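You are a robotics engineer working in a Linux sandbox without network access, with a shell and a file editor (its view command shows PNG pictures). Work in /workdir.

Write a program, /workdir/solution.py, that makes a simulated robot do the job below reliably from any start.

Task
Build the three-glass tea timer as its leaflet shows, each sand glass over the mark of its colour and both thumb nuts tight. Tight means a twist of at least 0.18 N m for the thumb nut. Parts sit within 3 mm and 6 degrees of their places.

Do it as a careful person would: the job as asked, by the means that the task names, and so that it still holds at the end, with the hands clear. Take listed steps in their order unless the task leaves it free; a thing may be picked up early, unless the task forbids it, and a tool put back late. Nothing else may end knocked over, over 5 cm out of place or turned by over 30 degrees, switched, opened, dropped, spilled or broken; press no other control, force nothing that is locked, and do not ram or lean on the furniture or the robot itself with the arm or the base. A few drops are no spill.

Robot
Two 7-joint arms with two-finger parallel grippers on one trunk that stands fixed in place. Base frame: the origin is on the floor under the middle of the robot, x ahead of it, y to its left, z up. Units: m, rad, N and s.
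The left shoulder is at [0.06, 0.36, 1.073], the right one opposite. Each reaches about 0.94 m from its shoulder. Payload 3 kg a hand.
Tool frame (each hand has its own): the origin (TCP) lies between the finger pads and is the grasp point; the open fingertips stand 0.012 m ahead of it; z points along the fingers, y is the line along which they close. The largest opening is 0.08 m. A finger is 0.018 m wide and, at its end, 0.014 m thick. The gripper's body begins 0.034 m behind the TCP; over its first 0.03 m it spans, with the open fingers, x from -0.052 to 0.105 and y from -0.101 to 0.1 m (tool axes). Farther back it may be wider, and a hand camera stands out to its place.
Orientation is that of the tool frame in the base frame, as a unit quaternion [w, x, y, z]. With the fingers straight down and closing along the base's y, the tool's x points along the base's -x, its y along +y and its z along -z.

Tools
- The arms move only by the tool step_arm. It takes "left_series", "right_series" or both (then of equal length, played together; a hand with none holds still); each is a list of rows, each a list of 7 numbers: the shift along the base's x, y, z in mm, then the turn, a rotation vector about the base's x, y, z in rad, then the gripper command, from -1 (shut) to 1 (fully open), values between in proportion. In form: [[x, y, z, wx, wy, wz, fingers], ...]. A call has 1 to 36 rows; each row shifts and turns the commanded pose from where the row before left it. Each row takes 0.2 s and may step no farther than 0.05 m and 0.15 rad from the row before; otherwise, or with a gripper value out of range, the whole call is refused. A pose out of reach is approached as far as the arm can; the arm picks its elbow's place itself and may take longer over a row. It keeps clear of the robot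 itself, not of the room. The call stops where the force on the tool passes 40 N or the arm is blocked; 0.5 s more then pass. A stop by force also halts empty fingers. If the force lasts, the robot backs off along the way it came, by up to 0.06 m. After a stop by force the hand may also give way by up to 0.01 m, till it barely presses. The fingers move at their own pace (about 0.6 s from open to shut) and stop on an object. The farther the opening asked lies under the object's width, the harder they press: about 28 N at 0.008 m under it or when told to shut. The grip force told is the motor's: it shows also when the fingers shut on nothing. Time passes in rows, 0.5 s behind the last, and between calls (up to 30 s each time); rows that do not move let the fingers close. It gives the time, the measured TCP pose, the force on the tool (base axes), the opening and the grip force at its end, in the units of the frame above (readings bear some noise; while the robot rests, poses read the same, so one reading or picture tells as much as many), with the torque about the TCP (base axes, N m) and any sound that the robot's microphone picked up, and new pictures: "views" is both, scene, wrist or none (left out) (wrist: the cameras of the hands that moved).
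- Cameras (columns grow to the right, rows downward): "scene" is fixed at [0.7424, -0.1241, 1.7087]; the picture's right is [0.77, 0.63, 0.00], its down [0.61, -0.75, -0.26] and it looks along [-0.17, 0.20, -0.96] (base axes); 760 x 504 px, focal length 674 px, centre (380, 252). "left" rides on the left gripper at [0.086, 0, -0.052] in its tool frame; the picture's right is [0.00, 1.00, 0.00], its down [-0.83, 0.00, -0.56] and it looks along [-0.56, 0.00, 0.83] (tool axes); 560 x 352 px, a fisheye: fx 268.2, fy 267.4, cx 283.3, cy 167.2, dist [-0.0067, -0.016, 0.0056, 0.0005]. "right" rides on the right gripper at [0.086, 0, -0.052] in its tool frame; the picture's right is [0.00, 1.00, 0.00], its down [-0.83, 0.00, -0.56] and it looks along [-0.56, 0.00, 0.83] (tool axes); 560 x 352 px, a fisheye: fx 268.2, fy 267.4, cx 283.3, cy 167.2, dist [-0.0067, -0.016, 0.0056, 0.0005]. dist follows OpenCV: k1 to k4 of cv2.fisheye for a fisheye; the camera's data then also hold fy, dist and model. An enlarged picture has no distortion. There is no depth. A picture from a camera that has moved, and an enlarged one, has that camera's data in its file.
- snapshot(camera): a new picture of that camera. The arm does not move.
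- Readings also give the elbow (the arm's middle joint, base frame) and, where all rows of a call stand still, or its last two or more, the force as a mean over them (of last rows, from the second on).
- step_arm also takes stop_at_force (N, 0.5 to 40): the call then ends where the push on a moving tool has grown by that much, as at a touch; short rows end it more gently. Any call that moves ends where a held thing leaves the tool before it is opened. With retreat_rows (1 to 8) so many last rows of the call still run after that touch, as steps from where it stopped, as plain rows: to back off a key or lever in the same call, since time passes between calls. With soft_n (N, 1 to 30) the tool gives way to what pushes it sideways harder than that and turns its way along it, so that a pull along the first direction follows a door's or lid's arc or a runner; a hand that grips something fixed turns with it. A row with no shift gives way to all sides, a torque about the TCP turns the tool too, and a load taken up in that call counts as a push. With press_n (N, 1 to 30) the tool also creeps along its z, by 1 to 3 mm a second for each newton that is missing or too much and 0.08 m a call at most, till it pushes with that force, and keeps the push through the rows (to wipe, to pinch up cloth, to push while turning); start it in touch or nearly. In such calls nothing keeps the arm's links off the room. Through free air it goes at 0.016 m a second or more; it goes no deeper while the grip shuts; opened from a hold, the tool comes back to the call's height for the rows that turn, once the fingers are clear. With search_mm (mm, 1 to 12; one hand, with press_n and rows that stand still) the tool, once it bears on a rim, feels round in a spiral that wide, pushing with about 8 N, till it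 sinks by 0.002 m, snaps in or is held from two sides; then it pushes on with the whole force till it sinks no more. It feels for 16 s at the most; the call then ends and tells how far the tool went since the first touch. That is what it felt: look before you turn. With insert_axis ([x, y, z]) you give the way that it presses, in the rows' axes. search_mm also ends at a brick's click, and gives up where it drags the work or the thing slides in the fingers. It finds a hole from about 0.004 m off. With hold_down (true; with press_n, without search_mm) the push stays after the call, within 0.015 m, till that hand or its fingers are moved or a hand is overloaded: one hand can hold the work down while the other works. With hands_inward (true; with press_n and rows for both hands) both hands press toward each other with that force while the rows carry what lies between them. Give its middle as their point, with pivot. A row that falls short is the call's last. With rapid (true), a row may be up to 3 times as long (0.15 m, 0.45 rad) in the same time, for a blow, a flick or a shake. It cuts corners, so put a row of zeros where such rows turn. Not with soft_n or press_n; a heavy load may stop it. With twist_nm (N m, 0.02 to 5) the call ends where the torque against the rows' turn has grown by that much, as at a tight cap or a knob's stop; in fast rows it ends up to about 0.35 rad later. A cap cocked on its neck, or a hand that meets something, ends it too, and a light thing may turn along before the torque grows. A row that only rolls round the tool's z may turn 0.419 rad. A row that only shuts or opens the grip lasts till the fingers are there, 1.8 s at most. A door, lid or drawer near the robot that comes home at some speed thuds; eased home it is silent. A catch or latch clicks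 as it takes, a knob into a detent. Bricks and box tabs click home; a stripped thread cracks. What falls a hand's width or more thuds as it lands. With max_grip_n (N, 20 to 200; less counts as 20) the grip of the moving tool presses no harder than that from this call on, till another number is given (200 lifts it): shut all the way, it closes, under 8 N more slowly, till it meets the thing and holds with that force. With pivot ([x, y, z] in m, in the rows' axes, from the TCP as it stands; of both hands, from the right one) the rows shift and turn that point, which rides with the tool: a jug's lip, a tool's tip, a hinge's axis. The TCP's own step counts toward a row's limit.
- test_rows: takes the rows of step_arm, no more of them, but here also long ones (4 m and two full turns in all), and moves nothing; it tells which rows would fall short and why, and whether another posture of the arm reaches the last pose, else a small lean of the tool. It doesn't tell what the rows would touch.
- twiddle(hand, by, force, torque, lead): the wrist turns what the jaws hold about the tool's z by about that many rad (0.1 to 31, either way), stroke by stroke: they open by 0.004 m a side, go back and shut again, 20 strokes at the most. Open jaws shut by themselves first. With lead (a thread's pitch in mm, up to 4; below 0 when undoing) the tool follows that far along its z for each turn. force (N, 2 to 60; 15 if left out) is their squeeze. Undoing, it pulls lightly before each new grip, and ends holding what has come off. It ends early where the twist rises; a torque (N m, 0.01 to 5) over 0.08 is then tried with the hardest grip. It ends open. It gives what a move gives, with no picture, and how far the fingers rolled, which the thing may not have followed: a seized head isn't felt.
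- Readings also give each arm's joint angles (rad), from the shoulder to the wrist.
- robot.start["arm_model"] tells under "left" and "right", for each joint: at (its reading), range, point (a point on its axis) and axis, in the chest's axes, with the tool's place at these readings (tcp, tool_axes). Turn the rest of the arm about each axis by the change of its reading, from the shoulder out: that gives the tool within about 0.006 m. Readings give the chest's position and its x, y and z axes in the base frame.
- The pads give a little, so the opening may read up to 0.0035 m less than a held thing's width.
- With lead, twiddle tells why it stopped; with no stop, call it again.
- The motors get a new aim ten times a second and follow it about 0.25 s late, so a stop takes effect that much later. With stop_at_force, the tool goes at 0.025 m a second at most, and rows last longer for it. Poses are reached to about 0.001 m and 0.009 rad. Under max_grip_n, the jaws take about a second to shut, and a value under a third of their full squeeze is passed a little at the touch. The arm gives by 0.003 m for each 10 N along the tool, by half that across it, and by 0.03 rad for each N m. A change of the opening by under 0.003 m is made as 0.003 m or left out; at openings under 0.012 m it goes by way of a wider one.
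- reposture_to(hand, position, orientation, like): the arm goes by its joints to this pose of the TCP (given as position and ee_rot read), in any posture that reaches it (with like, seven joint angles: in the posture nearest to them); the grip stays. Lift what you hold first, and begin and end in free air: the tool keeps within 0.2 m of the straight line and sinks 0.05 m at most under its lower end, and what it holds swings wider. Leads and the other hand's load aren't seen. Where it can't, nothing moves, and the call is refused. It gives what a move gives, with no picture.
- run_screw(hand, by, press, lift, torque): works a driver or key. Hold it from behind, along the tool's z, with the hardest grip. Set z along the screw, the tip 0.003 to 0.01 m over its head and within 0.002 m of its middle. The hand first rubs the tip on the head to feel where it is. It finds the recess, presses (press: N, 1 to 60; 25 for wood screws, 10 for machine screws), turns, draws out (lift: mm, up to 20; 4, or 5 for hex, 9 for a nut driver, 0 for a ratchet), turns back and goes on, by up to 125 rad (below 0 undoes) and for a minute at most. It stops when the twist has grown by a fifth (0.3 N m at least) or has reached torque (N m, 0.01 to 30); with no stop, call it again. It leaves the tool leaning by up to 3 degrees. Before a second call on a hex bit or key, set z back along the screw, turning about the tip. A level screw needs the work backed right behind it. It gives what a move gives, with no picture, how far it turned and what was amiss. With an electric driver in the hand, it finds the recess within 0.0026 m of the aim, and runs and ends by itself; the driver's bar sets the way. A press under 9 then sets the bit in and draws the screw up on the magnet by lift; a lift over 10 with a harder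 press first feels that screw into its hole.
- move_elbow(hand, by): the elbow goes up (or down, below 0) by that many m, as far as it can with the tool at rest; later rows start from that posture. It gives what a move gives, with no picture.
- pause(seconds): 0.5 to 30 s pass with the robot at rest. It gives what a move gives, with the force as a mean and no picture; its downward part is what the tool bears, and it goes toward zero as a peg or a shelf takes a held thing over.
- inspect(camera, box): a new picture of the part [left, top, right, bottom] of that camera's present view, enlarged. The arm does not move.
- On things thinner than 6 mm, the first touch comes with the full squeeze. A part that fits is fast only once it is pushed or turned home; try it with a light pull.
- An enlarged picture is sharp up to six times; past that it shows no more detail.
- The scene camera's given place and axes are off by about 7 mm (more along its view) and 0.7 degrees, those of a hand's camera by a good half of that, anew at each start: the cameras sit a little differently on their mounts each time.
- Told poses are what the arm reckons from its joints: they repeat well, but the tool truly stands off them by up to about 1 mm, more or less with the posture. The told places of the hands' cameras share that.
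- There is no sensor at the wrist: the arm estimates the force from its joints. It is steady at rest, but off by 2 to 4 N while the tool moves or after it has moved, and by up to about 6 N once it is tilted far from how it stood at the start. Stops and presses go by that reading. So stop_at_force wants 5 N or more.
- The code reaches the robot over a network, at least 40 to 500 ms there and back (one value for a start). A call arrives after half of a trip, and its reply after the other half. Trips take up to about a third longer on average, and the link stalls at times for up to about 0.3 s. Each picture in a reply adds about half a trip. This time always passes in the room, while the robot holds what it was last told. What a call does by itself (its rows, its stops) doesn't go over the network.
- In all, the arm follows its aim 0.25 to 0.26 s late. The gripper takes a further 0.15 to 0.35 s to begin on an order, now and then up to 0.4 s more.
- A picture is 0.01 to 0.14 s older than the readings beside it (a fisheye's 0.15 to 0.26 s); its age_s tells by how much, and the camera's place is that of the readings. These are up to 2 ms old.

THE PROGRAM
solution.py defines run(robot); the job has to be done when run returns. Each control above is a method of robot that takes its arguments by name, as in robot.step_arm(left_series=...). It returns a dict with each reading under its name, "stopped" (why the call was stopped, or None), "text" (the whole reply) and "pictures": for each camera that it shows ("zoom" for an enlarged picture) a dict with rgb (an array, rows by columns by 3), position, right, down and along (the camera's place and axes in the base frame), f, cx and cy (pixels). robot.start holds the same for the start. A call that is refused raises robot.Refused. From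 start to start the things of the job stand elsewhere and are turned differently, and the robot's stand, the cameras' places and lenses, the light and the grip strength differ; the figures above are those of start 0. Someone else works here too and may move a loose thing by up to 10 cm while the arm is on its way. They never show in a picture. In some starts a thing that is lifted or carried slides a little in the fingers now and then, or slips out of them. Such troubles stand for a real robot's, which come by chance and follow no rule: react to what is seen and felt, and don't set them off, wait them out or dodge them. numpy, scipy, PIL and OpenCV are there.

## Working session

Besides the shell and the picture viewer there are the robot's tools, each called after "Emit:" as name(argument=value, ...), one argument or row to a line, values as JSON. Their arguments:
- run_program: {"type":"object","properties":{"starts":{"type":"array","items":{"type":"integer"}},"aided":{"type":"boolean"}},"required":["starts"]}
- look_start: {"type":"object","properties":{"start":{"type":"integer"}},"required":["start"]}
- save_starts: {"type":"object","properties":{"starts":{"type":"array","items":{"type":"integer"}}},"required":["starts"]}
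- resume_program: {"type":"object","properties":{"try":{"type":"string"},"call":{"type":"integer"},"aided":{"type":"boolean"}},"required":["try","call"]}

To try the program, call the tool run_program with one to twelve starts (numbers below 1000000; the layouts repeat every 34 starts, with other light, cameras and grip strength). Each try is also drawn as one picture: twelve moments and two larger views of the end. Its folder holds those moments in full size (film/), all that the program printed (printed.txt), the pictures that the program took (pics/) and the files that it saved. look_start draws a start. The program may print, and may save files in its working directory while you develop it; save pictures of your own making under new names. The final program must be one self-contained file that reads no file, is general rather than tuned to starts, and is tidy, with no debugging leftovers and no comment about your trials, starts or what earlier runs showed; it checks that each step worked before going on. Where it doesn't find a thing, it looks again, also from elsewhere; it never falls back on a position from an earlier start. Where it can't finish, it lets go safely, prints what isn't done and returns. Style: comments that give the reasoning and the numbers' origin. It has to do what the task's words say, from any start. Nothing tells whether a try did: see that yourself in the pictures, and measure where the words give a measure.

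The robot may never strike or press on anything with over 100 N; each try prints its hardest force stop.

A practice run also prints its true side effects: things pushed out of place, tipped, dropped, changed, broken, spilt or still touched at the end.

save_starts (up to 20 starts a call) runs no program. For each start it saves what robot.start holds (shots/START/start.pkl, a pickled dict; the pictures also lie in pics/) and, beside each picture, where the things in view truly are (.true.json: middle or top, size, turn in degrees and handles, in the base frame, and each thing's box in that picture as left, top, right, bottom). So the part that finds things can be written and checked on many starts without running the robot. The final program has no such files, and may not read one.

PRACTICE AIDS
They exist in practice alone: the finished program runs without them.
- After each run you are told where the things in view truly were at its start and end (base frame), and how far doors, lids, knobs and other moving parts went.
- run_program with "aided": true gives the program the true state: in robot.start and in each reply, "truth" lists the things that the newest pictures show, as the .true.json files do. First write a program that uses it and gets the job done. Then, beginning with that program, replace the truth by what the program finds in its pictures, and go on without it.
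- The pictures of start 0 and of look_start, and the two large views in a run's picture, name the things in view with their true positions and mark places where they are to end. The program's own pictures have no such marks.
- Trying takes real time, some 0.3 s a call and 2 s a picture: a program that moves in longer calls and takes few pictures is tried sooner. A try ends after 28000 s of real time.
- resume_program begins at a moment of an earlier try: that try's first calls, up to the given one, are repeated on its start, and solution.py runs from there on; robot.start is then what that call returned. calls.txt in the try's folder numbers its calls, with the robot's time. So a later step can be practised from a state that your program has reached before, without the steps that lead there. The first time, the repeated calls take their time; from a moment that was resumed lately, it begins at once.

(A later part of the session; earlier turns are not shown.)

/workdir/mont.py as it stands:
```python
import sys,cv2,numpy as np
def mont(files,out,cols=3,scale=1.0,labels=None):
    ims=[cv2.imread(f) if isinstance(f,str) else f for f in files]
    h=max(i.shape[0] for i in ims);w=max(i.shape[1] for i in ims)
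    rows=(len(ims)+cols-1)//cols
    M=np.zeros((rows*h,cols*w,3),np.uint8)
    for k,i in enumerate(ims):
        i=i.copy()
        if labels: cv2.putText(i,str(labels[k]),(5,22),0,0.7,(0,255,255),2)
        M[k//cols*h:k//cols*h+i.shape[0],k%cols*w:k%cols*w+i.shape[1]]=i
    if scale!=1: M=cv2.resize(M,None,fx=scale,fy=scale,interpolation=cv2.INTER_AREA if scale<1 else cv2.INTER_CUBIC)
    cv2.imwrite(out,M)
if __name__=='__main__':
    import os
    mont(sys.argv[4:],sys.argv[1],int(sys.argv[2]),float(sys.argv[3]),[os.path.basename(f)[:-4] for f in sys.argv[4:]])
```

View /workdir/tmp/m1.png

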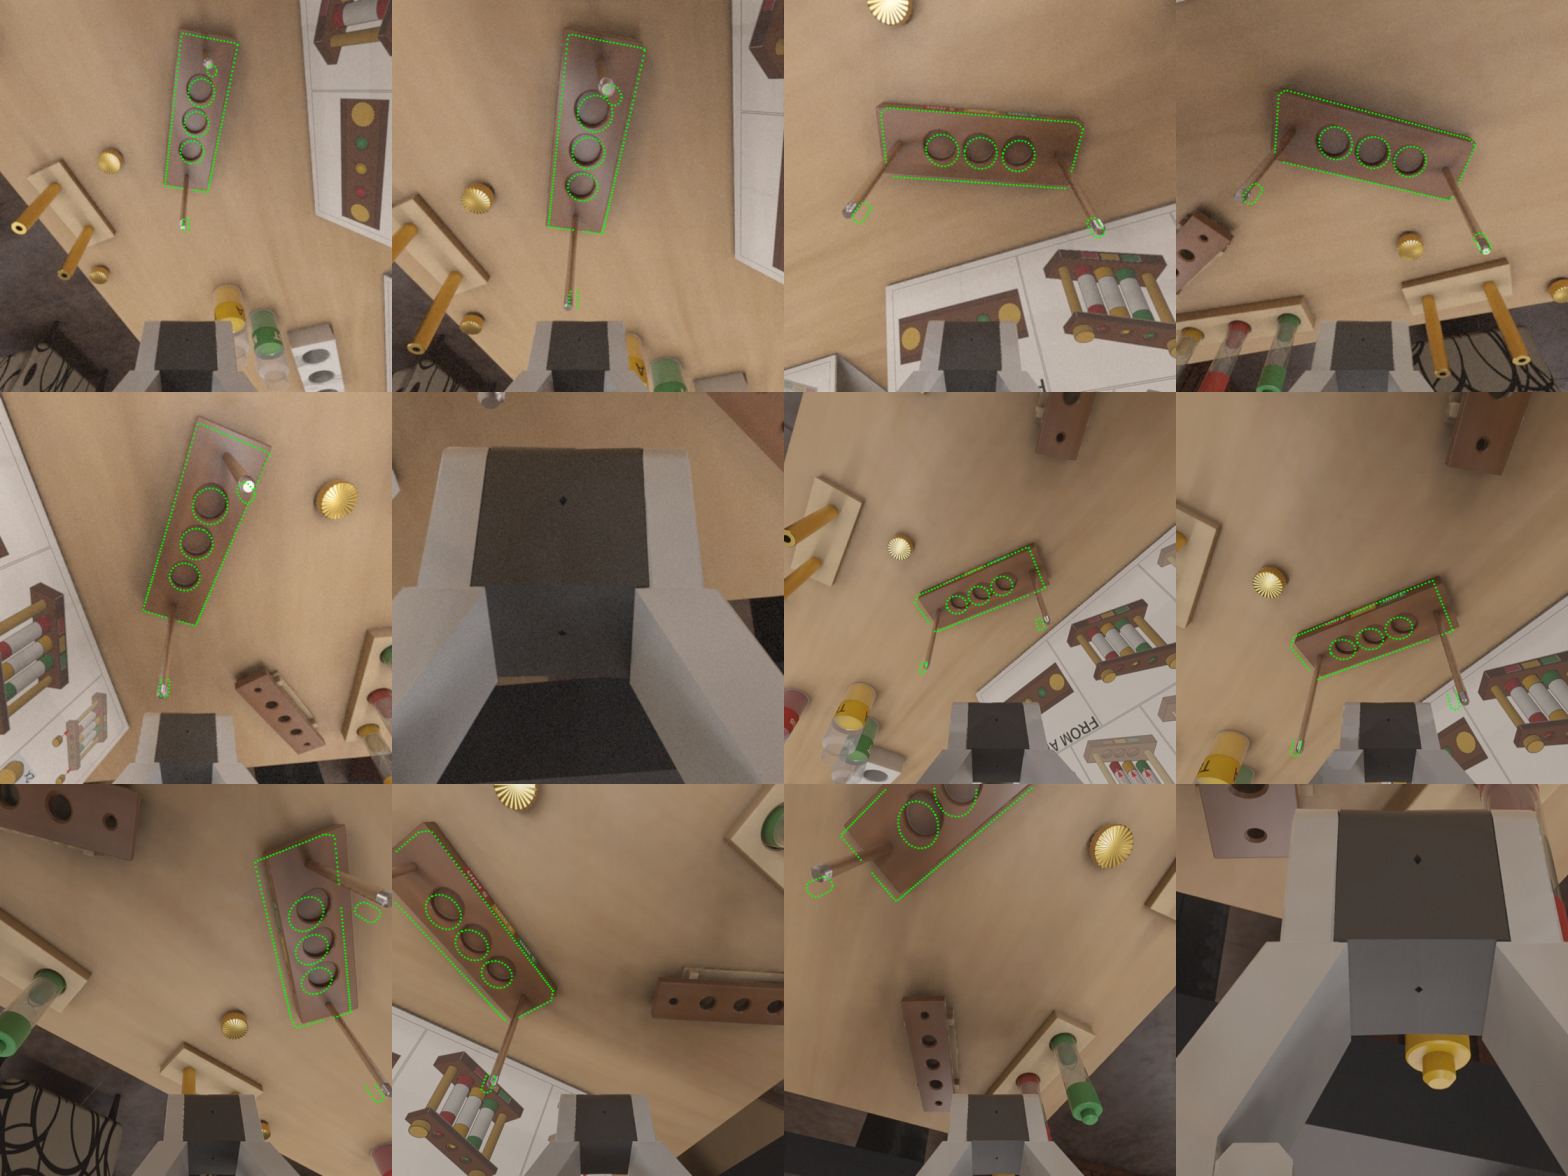

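```bash
cd /workdir && ls dev tmp runs | head -120 && cat dev/a_head.py dev/b_arm.py
```

```text
dev:
a_head.py
b_arm.py
c_parts.py
e1.py
e2.py
e3.py
e4.py
e5.py
e_see.py
lib0.py
off.py
t1.py
t2.py
truthlib.py

runs:
003_start1
004_start0
005_start0
006_start8
007_start8
008_start8
009_start8
010_start8
011_start1
011_start14
011_start16
011_start26
012_start2
012_start27
012_start8
013_start2
013_start36
013_start70
014_start2
014_start70

tmp:
a.png
b.png
c1.py
m1.png
t3.py
"""Builds the three-glass tea timer: pillars, sand glasses, top bar, thumb nuts.

Only the hand cameras are used. A survey from above finds the parts roughly; each hand
then calibrates its camera on the timer's base. Every part is measured closely before it
is grasped, again in the fingers just before it is fitted, and once more after it is let
go. Hand poses are picked for reach and for clearance from everything that was seen.

Lengths are in m, angles in degrees unless a name says otherwise.
"""
import functools
import itertools
from dataclasses import dataclass, field, replace

import cv2
import numpy as np
from scipy.spatial import ConvexHull
from scipy.spatial.transform import Rotation

# ---------------------------------------------------------------------------- the kit
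# Sizes measured on the parts in enlarged pictures. Heights count from a part's underside.
BASE_SIZE = (0.160, 0.054, 0.018)
ROD_X, ROD_R, ROD_TOP = 0.064, 0.003, 0.126
POCKET_X, POCKET_R, POCKET_FLOOR = 0.032, 0.0135, 0.011
PILLAR_R, PILLAR_H, BORE_R = 0.0075, 0.090, 0.0036
GLASS_R, GLASS_SHOULDER, GLASS_H = 0.012, 0.096, 0.105
BAR_SIZE = (0.160, 0.040, 0.010)
NUT_R, NUT_H = 0.0135, 0.016
NUT_PITCH_MM = 1.0
WOOD_CHAMFER, THREAD_LENGTH, NUB_R, NUT_COLLAR = 0.001, 0.012, 0.0055, 0.004
GLASS_CAPS = (0.014, 0.072)
BAR_HOLES = [(-ROD_X, 0.0036), (-POCKET_X, 0.0065), (0.0, 0.0065), (POCKET_X, 0.0065), (ROD_X, 0.0036)]
COLOURS = ("green", "yellow", "red")
# How high its holder keeps a part off the table, and the holders' length, width and height.
HOLDER_LIFT = {"pillar": 0.012, "glass": 0.005, "bar": 0.016, "nut": 0.0, "base": 0.0}
HOLDER_SIZE = {"pillar": (0.12, 0.05, 0.012), "glass": (0.18, 0.05, 0.016), "bar": (0.11, 0.05, 0.016)}
PEG_TOP = 0.034
# The leaflet's face: width, and how far back and up its top edge lies from its foot.
LEAFLET = (0.42, 0.14, 0.265)

UP = np.array([0.0, 0.0, 1.0])


class Failed(Exception):
    """The job cannot be finished."""


def up(height):
    return UP * height


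def turn_z(yaw):
    c, s = np.cos(np.radians(yaw)), np.sin(np.radians(yaw))
    return np.array([[c, -s, 0.0], [s, c, 0.0], [0.0, 0.0, 1.0]])


def unit(v):
    return v / np.linalg.norm(v, axis=-1, keepdims=True)


def heading(v):
    return np.degrees(np.arctan2(v[1], v[0]))


def wrap(angle, period=360.0):
    return (angle + period / 2) % period - period / 2


def flat_distance(a, b):
    return float(np.hypot(*(np.asarray(a)[:2] - np.asarray(b)[:2])))


# ---------------------------------------------------------------------------- the arms
@dataclass(frozen=True)
class Pose:
    """A hand pose. Yaw is the way that its camera looks; tilt swings the fingers from
    straight down toward that way, about the line along which they close."""
    p: np.ndarray
    yaw: float = 0.0
    tilt: float = 0.0

    @property
    def R(self):
        c, s = np.cos(np.radians(self.tilt)), np.sin(np.radians(self.tilt))
        return turn_z(self.yaw) @ np.array([[-c, 0.0, s], [0.0, 1.0, 0.0], [-s, 0.0, -c]])

    def shifted(self, by):
        return replace(self, p=self.p + by)

    def at_height(self, z):
        return replace(self, p=np.array([self.p[0], self.p[1], z]))

    def toward(self, other, share):
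        return Pose(self.p + share * (other.p - self.p), self.yaw + share * (other.yaw - self.yaw),
                    self.tilt + share * (other.tilt - self.tilt))

    def steps_to(self, other, length, angle):
        turn = abs(other.yaw - self.yaw) + abs(other.tilt - self.tilt)
        count = int(np.ceil(max(np.linalg.norm(other.p - self.p) / length, turn / angle, 1)))
        return [self.toward(other, (i + 1) / count) for i in range(count)]


# Link lengths, from robot.start["arm_model"]: shoulder to elbow, elbow to wrist, and the
# wrist's place behind and beside the tool's axis.
UPPER_ARM, FOREARM, WRIST_BACK, WRIST_SIDE = 0.3266, 0.3928, 0.207, 0.088
FULL_STRETCH = 0.716     # 3 mm short of a straight arm
EASY_STRETCH = 0.68      # beyond this the elbow swings fast and the force reading gets poor
# The hand as boxes in tool axes (low corner, high corner): body, counterweight, camera, its strut.
HAND_BOXES = np.array([
    [[-0.033, -0.103, -0.150], [0.033, 0.103, -0.034]],
    [[-0.053, -0.020, -0.090], [-0.030, 0.020, -0.034]],
    [[0.065, -0.018, -0.080], [0.106, 0.018, -0.034]],
    [[0.030, -0.012, -0.110], [0.090, 0.012, -0.050]]])
FINGERTIP, FINGER_WIDTH, FINGER_DEPTH = 0.012, 0.018, 0.017
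# The camera's place and its right, down and along in tool axes, as its pictures tell them.
CAMERA_AT = np.array([0.0864, 0.0, -0.052])
CAMERA_AXES = np.array([[0.0, 1.0, 0.0], [-0.8268, 0.0, -0.5625], [-0.5625, 0.0, 0.8268]])


def box_distance(points, low, high):
    """Distance of points from a box, below zero inside it."""
    beyond = np.maximum(low - points, points - high)
    return np.linalg.norm(np.maximum(beyond, 0), axis=-1) + np.minimum(beyond.max(axis=-1), 0)


def segment_distance(points, a, b):
    share = np.clip((points - a) @ (b - a) / ((b - a) @ (b - a)), 0, 1)
    return np.linalg.norm(points - a - share[:, None] * (b - a), axis=1)


class Arm:
    """One arm: its moves, its readings, and a model of what it reaches and would touch."""

    def __init__(self, robot, name):
        self.robot, self.name = robot, name
        self.readings = dict(robot.start)
        self.shoulder = np.add(robot.start["chest position"], robot.start["arm_model"][name]["point"][0])
        # The last joint turns 119 degrees one way from the arm's own direction and 209 the
        # other, mirrored between the arms; 14 are kept in hand.
        self.yaw_range = (-105.0, 195.0) if name == "right" else (-195.0, 105.0)
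        self.fingers = 1.0
        self.aim = Pose(np.zeros(3))
        self.camera_error = np.zeros(6)
        self.calibrated = False
        self.take_measured_as_aim()

    def __getitem__(self, reading):
        return self.readings[f"{self.name}_{reading}"]

    @property
    def position(self):
        return np.array(self["position"], float)

    @property
    def orientation(self):
        return Rotation.from_quat(np.roll(self["ee_rot"], -1)).as_matrix()

    def take_measured_as_aim(self):
        R = self.orientation
        yaw = heading([R[1, 1], -R[0, 1]])
        self.aim = Pose(self.position, self.aim.yaw + wrap(yaw - self.aim.yaw),
                        np.degrees(np.arctan2(-R[2, 0], -R[2, 2])))
        self.aim_R = R

    def call(self, control, **arguments):
        reply = getattr(self.robot, control)(**arguments)
        self.readings.update(reply)
        return reply

    def rows_through(self, poses):
        rows, p, R = [], self.aim.p, self.aim_R
        for pose in poses:
            turn = Rotation.from_matrix(pose.R @ R.T).as_rotvec()
            rows.append([float(v) for v in (*(1000 * (pose.p - p)), *turn, self.fingers)])
            p, R = pose.p, pose.R
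        return rows

    def move(self, *goals, step=0.04, turn=7.5, **options):
        """Go through the goals in straight lines. Gives why it stopped early, or None."""
        poses, start = [], self.aim
        for goal in goals:
            poses += start.steps_to(goal, step, turn)
            start = goal
        for first in range(0, len(poses), 36):
            part = poses[first:first + 36]
            reply = self.call("step_arm", **{f"{self.name}_series": self.rows_through(part)}, **options)
            if reply["stopped"]:
                # Rows are relative, so the aim has to follow what the stop did to it: a touch
                # leaves it on the row's line, any other stop puts it where the tool is.
                path = [self.aim] + part
                near = int(np.argmin([np.linalg.norm(q.p - self.position) for q in path]))
                if "row's line" in reply["stopped"]:
                    along = unit(path[max(near, 1)].p - path[max(near, 1) - 1].p + up(1e-9))
                    self.aim = path[near].shifted(along * (along @ (self.position - path[near].p)))
                    self.aim_R = self.aim.R
                else:
                    self.aim = path[near]
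                    self.take_measured_as_aim()
                return reply["stopped"]
            self.aim, self.aim_R = part[-1], part[-1].R
        return None

    def set_opening(self, width, **options):
        self.fingers = float(np.clip(width / 0.04 - 1, -1, 1))
        self.call("step_arm", **{f"{self.name}_series": [[0.0] * 6 + [self.fingers]]}, **options)

    def holds(self, width):
        """The pads give by up to 3.5 mm, and a slipping grip reads next to no force."""
        return -0.0045 < self["width"] - width < 0.003 and self["grip_force"] > 8

    def yaws_for(self, p, yaw, period=360.0):
        """Those of yaw + k * period that the wrist can take at p."""
        own = heading(p - self.shoulder)
        options = own + wrap(yaw - own, period) + period * np.arange(-360 // period, 360 // period + 1)
        return [y for y in options if self.yaw_range[0] <= y - own <= self.yaw_range[1]]

    def joints(self, pose):
        """Elbow and wrist for a pose, with the elbow up in the arm's upright plane."""
        axis = pose.R[:, 2]
        elbow = self.shoulder
        for _ in range(4):
            forearm = pose.p - WRIST_BACK * axis - elbow
            wrist = pose.p - WRIST_BACK * axis - WRIST_SIDE * unit(forearm - (forearm @ axis) * axis)
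            span = min(np.linalg.norm(wrist - self.shoulder), UPPER_ARM + FOREARM - 1e-4)
            along = unit(wrist - self.shoulder)
            ahead = (span ** 2 + UPPER_ARM ** 2 - FOREARM ** 2) / (2 * span)
            rise = np.sqrt(max(UPPER_ARM ** 2 - ahead ** 2, 0.0))
            elbow = self.shoulder + ahead * along + rise * unit(UP - along[2] * along)
        return elbow, wrist

    def stretch(self, pose):
        return float(np.linalg.norm(self.joints(pose)[1] - self.shoulder))

    def reaches(self, pose):
        # Nearer than 0.28 m the elbow joint is at its other limit.
        return 0.28 < self.stretch(pose) < FULL_STRETCH

    def clearance(self, pose, opening, balls):
        """Least gap between hand and forearm and the balls (rows of x, y, z, radius)."""
        if not len(balls):
            return np.inf
        elbow, wrist = self.joints(pose)
        points = balls[:, :3]
        local = (points - pose.p) @ pose.R
        mirrored = np.c_[local[:, 0], np.abs(local[:, 1]), local[:, 2]]
        half = opening / 2
        behind = pose.p - pose.R[:, 2] * 0.16
        gaps = [box_distance(local[None], HAND_BOXES[:, :1], HAND_BOXES[:, 1:]).min(axis=0),
                box_distance(mirrored, [-0.009, half, -0.01], [0.009, half + 0.014, FINGERTIP]),
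                box_distance(mirrored, [-0.011, half + 0.008, -0.04], [0.011, half + 0.028, -0.012]),
                segment_distance(points, behind, behind - pose.R[:, 2] * 0.1) - 0.052,
                segment_distance(points, wrist, elbow) - 0.085]
        return float((np.min(gaps, axis=0) - balls[:, 3]).min())

    def lowest_point(self, pose):
        """Height of the lowest corner of the hand's body."""
        down = pose.R[2]
        return pose.p[2] + np.minimum(HAND_BOXES[:, 0] * down, HAND_BOXES[:, 1] * down).sum(axis=1).min()
```

```bash
cd /workdir && cat dev/c_parts.py dev/e_see.py dev/off.py tmp/c1.py
```

```text
# ---------------------------------------------------------------------------- the parts
def ring(radius, z, x=0.0, count=40):
    a = np.linspace(0, 2 * np.pi, count, endpoint=False)
    return np.c_[x + radius * np.cos(a), radius * np.sin(a), np.full(count, z)]


def cylinder(radius, low, high, chamfer, x=0.0):
    return np.vstack([ring(radius - chamfer, low, x), ring(radius, low + chamfer, x),
                      ring(radius, high - chamfer, x), ring(radius - chamfer, high, x)])


def block(low, high, chamfer=0.0):
    corners = np.array(list(itertools.product(*zip(low, high))), float)
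    inward = np.sign(corners.mean(axis=0) - corners) * chamfer
    return np.vstack([corners + inward * keep for keep in 1 - np.eye(3)])


def slab(size, chamfer):
    return block((-size[0] / 2, -size[1] / 2, 0), (size[0] / 2, size[1] / 2, size[2]), chamfer)


class Solid:
    """A convex piece of a part. Its outline in a picture is the hull of its corners. Its
    stuff tells which colour lies inside that outline; a hole is a flat ring and hides nothing."""

    def __init__(self, corners, stuff):
        self.corners, self.stuff = corners, stuff
        self.planes = None if stuff == "hole" else np.unique(ConvexHull(corners).equations.round(7), axis=0)

    def hides(self, eye, points):
        """Which of the points lie behind or inside the solid, seen from the eye (own axes)."""
        normals, offsets = self.planes[:, :3], self.planes[:, 3]
        outside = normals @ eye + offsets - 0.0005      # grown a little: edges right beside it are unsafe too
        rate = (points - eye) @ normals.T
        share = -outside / np.where(np.abs(rate) < 1e-12, 1e-12, rate)
        enters = np.where(rate < 0, share, 0.0).max(axis=1)
        leaves = np.where(rate >= 0, share, 1.0).min(axis=1)
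        return enters < np.minimum(leaves, 1.0)


@functools.lru_cache(maxsize=None)
def solids_of(kind, colour=""):
    if kind == "base":
        solids = [Solid(slab(BASE_SIZE, WOOD_CHAMFER), "walnut")]
        solids += [Solid(ring(POCKET_R, BASE_SIZE[2], k * POCKET_X), "hole") for k in (-1, 0, 1)]
        for x in (-ROD_X, ROD_X):
            solids += [Solid(cylinder(ROD_R, BASE_SIZE[2], ROD_TOP - THREAD_LENGTH, 0.0, x), "mirror"),
                       Solid(cylinder(ROD_R, ROD_TOP - THREAD_LENGTH, ROD_TOP, 0.0008, x), "steel")]
        return solids
    if kind == "bar":
        return [Solid(slab(BAR_SIZE, WOOD_CHAMFER), "walnut")] + [
            Solid(ring(radius, BAR_SIZE[2] - 0.001, x), "hole") for x, radius in BAR_HOLES]
    if kind == "pillar":
        return [Solid(cylinder(PILLAR_R, 0.0, PILLAR_H, 0.0006), "brass"),
                Solid(ring(BORE_R, PILLAR_H), "hole")]
    if kind == "glass":
        return [Solid(cylinder(GLASS_R, 0.0, GLASS_CAPS[0], 0.001), colour),
                Solid(cylinder(GLASS_R - 0.001, GLASS_CAPS[0], GLASS_CAPS[1], 0.0), "mirror"),
                Solid(cylinder(GLASS_R, GLASS_CAPS[1], GLASS_SHOULDER, 0.001), colour),
                Solid(cylinder(NUB_R, GLASS_SHOULDER, GLASS_H, 0.0012), colour)]
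    if kind == "nut":
        return [Solid(cylinder(NUT_R, NUT_COLLAR, NUT_H, 0.0006), "brass")]
    return [Solid(block((0, 0, 0), (FINGER_WIDTH, FINGER_DEPTH, 0.05)), "mirror")]


@dataclass(eq=False)
class Part:
    kind: str
    p: np.ndarray                   # the middle of its underside
    R: np.ndarray = field(default_factory=lambda: np.eye(3))
    colour: str = ""
    seat: float = None              # where along the base it is fitted, once it is

    @property
    def name(self):
        return f"{self.colour} {self.kind}".strip()

    @property
    def yaw(self):
        return heading(self.R[:, 0])

    @property
    def lean(self):
        return np.degrees(np.arccos(np.clip(self.R[2, 2], -1, 1)))

    @property
    def solids(self):
        return solids_of(self.kind, self.colour)

    def point(self, x=0.0, y=0.0, z=0.0):
        return self.p + self.R @ [x, y, z]

    def corners(self):
        return self.p + np.vstack([solid.corners for solid in self.solids]) @ self.R.T

    def hides(self, eye, points, but=None):
        hidden = np.zeros(len(points), bool)
        for solid in self.solids:
            if solid is not but and solid.planes is not None:
                hidden |= solid.hides((eye - self.p) @ self.R, (points - self.p) @ self.R)
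        return hidden


# ---------------------------------------------------------------------------- pictures
def ramp(value, low, high):
    return np.clip((value - low) / (high - low), 0, 1)


class View:
    """A hand camera's picture. Projections take in the hand's present calibration."""

    def __init__(self, arm, picture):
        self.arm, self.picture = arm, picture
        self.rgb = picture["rgb"].astype(np.float32)
        self.told_eye = np.array(picture["position"], float)
        axes = np.array([picture["right"], picture["down"], picture["along"]], float)
        self.told_axes = Rotation.from_matrix(axes).as_matrix()
        # The tool's pose follows from the camera's, which is told with more digits.
        self.tool_R = self.told_axes.T @ CAMERA_AXES
        self.tool_p = self.told_eye - self.tool_R @ CAMERA_AT
        self.opening = arm["width"]
        self.maps = {}

    @property
    def eye(self):
        return self.told_eye + self.arm.camera_error[:3] @ self.told_axes

    @property
    def axes(self):
        return Rotation.from_rotvec(self.arm.camera_error[3:]).as_matrix().T @ self.told_axes

    def pixels(self, points):
        return lens_pixels(self.picture, (points - self.eye) @ self.axes.T)

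    def shows(self, pixels, border=2):
        rows, columns = self.rgb.shape[:2]
        u, v = pixels[..., 0], pixels[..., 1]
        return (u > border) & (u < columns - 1 - border) & (v > border) & (v < rows - 1 - border)

    def fingers(self):
        """Both fingers as things that hide others."""
        half = self.opening / 2
        return [Part("finger", self.tool_p + self.tool_R @ [-FINGER_WIDTH / 2, y, FINGERTIP - 0.05], self.tool_R)
                for y in (half, -half - FINGER_DEPTH)]

    def likeness(self, stuff):
        """How much each pixel looks like the stuff, 0 to 1. Colours are taken as log ratios
        to the table's, which takes out the light and the camera's colour cast."""
        if stuff not in self.maps:
            log = np.log((cv2.GaussianBlur(self.rgb, (0, 0), 0.8) + 6) / (self.arm.table_colour + 6))
            self.maps[stuff] = LIKENESS[stuff](
                bright=log[..., :2].mean(axis=2), blue=log[..., 2] - log[..., :2].mean(axis=2),
                green=log[..., 1] - log[..., 0]).astype(np.float32)
        return self.maps[stuff]


LIKENESS = {
    "walnut": lambda bright, blue, green: ramp(-bright - 2 * green, 0.2, 1.2) * ramp(blue, -0.45, -0.25),
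    "brass": lambda bright, blue, green: ramp(-blue, 0.1, 0.6) * ramp(-np.abs(green), -0.5, -0.3),
    "yellow": lambda bright, blue, green: ramp(-blue, 0.3, 1.0) * ramp(-np.abs(green), -0.5, -0.3),
    "red": lambda bright, blue, green: ramp(-green, 0.3, 0.9),
    "green": lambda bright, blue, green: ramp(green, 0.35, 0.9),
    "steel": lambda bright, blue, green: ramp(blue, 0.05, 0.5),
    "black": lambda bright, blue, green: ramp(-bright, 0.3, 1.0) * ramp(blue, 0.1, 0.4),
    "hole": lambda bright, blue, green: ramp(-bright, 0.0, 2.5),
}


def lens_pixels(lens, rays):
    """Pixels of rays given in camera axes, for a pinhole or an OpenCV fisheye."""
    across = np.maximum(np.hypot(rays[..., 0], rays[..., 1]), 1e-9)
    if lens.get("model") == "fisheye":
        angle = np.arctan2(across, rays[..., 2])
        radius = angle * np.polyval([*lens["dist"][::-1], 1.0], np.minimum(angle, 1.3) ** 2)
    else:
        radius = across / np.maximum(rays[..., 2], 1e-6)
    focal = np.array([lens["f"], lens.get("fy", lens["f"])])
    # The told centre counts from the picture's corner, array indices from a pixel's middle.
    return rays[..., :2] * (radius / across)[..., None] * focal + [lens["cx"] - 0.5, lens["cy"] - 0.5]


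def sample(image, pixels):
    flat = np.clip(pixels, -5, 5000).reshape(-1, 2).astype(np.float32)
    padded = np.resize(flat, (-(-len(flat) // 1024), 1024, 2))      # remap takes only so long a side
    values = cv2.remap(image, padded, None, cv2.INTER_LINEAR, borderMode=cv2.BORDER_REPLICATE)
    return values.reshape(-1, *image.shape[2:])[:len(flat)].reshape(pixels.shape[:-1] + image.shape[2:])


# ---------------------------------------------------------------------------- edge fitting
@dataclass
class Outline:
    """Points along the edges that one solid should show in one view."""
    view: View
    stuff: str
    points: np.ndarray
    normals: np.ndarray     # outward, in the picture


def outlines(view, part, others=(), spacing=5.0):
    eye, axes, found = view.eye, view.axes, []
    for solid in part.solids:
        corners = part.p + solid.corners @ part.R.T
        rays = (corners - eye) @ axes.T
        if solid.stuff == "mirror" or rays[:, 2].min() < 0.005:
            continue
        flat = rays[:, :2] / rays[:, 2:]
        order = cv2.convexHull(flat.astype(np.float32), returnPoints=False)[:, 0]
        order = np.r_[order, order[0]]
        run = np.r_[0, np.cumsum(np.linalg.norm(np.diff(flat[order], axis=0), axis=1))]
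        at = np.arange(0, run[-1], spacing / view.picture["f"])
        side = np.searchsorted(run, at, side="right") - 1
        a, b = corners[order[side]], corners[order[side + 1]]
        points = a + (b - a) * ((at - run[side]) / (run[side + 1] - run[side]))[:, None]
        pixels = view.pixels(points)
        along = unit(view.pixels(points + 1e-4 * unit(b - a)) - pixels)
        keep = view.shows(pixels, 5) & ~part.hides(eye, points, but=solid if solid.planes is not None else part.solids[0])
        for other in [*others, *view.fingers()]:
            keep &= ~other.hides(eye, points)
        if keep.any():
            found.append(Outline(view, solid.stuff, points[keep], along[keep, ::-1] * [1, -1]))
    return found


def pixel_gradient(view, points, normals):
    """How far an edge moves along its normal, in pixels, for a shift of its point."""
    pixels = view.pixels(points)
    return np.stack([((view.pixels(points + 1e-4 * axis) - pixels) * normals).sum(axis=1) / 1e-4
                     for axis in np.eye(3)], axis=1)


def find_edges(outline, reach):
    """For each outline point: how far out along the normal the picture's edge lies, in
    pixels, and how sure that is (0 to 1)."""
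    view, normals = outline.view, outline.normals
    offsets = np.arange(-int(reach) - 3, int(reach) + 4)
    line = view.pixels(outline.points)[:, None] + offsets[:, None] * normals[:, None]
    band = line[None] + np.array([-1.5, 0, 1.5])[:, None, None, None] * (normals[:, None, ::-1] * [1, -1])
    colour = sample(view.rgb, band).mean(axis=0)
    like = sample(view.likeness(outline.stuff), band).mean(axis=0)
    step = np.linalg.norm(colour[:, 2:] - colour[:, :-2], axis=2) / (colour.mean(axis=(1, 2)) + 20)[:, None]
    # An edge of the part has its stuff on the inner side only.
    fall = like[:, :-6] - like[:, 6:]
    peaks = (step[:, 2:-2] >= step[:, 1:-3]) & (step[:, 2:-2] > step[:, 3:-1])
    merit = peaks * ramp(fall, 0.02, 0.3) * ramp(step[:, 2:-2], 0.02, 0.3)
    best = np.argmax(merit * np.exp(-0.5 * (offsets[3:-3] / (0.8 * reach)) ** 2), axis=1)
    rows = np.arange(len(best))
    before, at, after = (step[rows, best + 1 + k] for k in range(3))
    between = np.clip(0.5 * (before - after) / np.minimum(before - 2 * at + after, -1e-6), -0.5, 0.5)
    return offsets[3:-3][best] + between, merit[rows, best]


def moved(part, change, pivot, frame):
    """The part after a shift and a turn about the pivot, both given in the frame's axes."""
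    turn = Rotation.from_rotvec(frame @ change[3:]).as_matrix()
    return replace(part, p=pivot + turn @ (part.p - pivot) + frame @ change[:3], R=turn @ part.R)
"""offline helpers"""
import pickle, glob, json, sys, os, numpy as np, cv2
sys.path.insert(0,'/workdir')
from mont import mont
np.set_printoptions(suppress=True,precision=4,linewidth=220)
MODS=[m for m in ['a_head','b_arm','c_parts','d_bench','e_see','f_find','g_plan','h_job'] if os.path.exists(f'/workdir/dev/{m}.py')]
for _m in MODS: exec(compile(open(f'/workdir/dev/{_m}.py').read(),_m,'exec'))
class FakeArm:
    def __init__(s,name): s.name=name; s.camera_error=np.zeros(6); s.table_colour=None; s.w=0.08
    def __getitem__(s,k): return s.w
def draw(view,parts,scale=1,others=(),gamma=0.7,col=(0,255,0)):
    im=(np.clip(view.rgb[:,:,::-1]/255,0,1)**gamma*255).astype(np.uint8).copy()
    im=cv2.resize(im,None,fx=scale,fy=scale,interpolation=cv2.INTER_CUBIC)
    for p in parts:
        for o in outlines(view,p,[q for q in list(parts)+list(others) if q is not p]):
            for u in view.pixels(o.points): cv2.circle(im,tuple(np.round(((u+.5)*scale-.5)*16).astype(int)),12,col,-1,cv2.LINE_AA,4)
    return im
exec(open('/workdir/dev/off.py').read())
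ims=[]
for s in (1,14,16,26):
    d=pickle.load(open(f'runs/011_start{s}/data.pkl','rb'))
    B=d['truth']['timer base'][0]; base=Part('base',np.array([*B['centre'][:2],0.73]),turn_z(B['yaw']))
    arms={h:FakeArm(h) for h in ('left','right')}
    for v in d['views']:
        a=arms[v['hand']]; a.w=v['st'][v['hand']+'_width']; V=View(a,v['pic'])
        if v['tag']=='calib' and s==14: ims.append(draw(V,[base]))
        if v['tag']=='fingers' and s==14: ims.append(draw(V,[]))
        if s==14: print(V.tool_p-v['st'][v['hand']+'_position'])
mont(ims,'tmp/m1.png',4,0.7)
```

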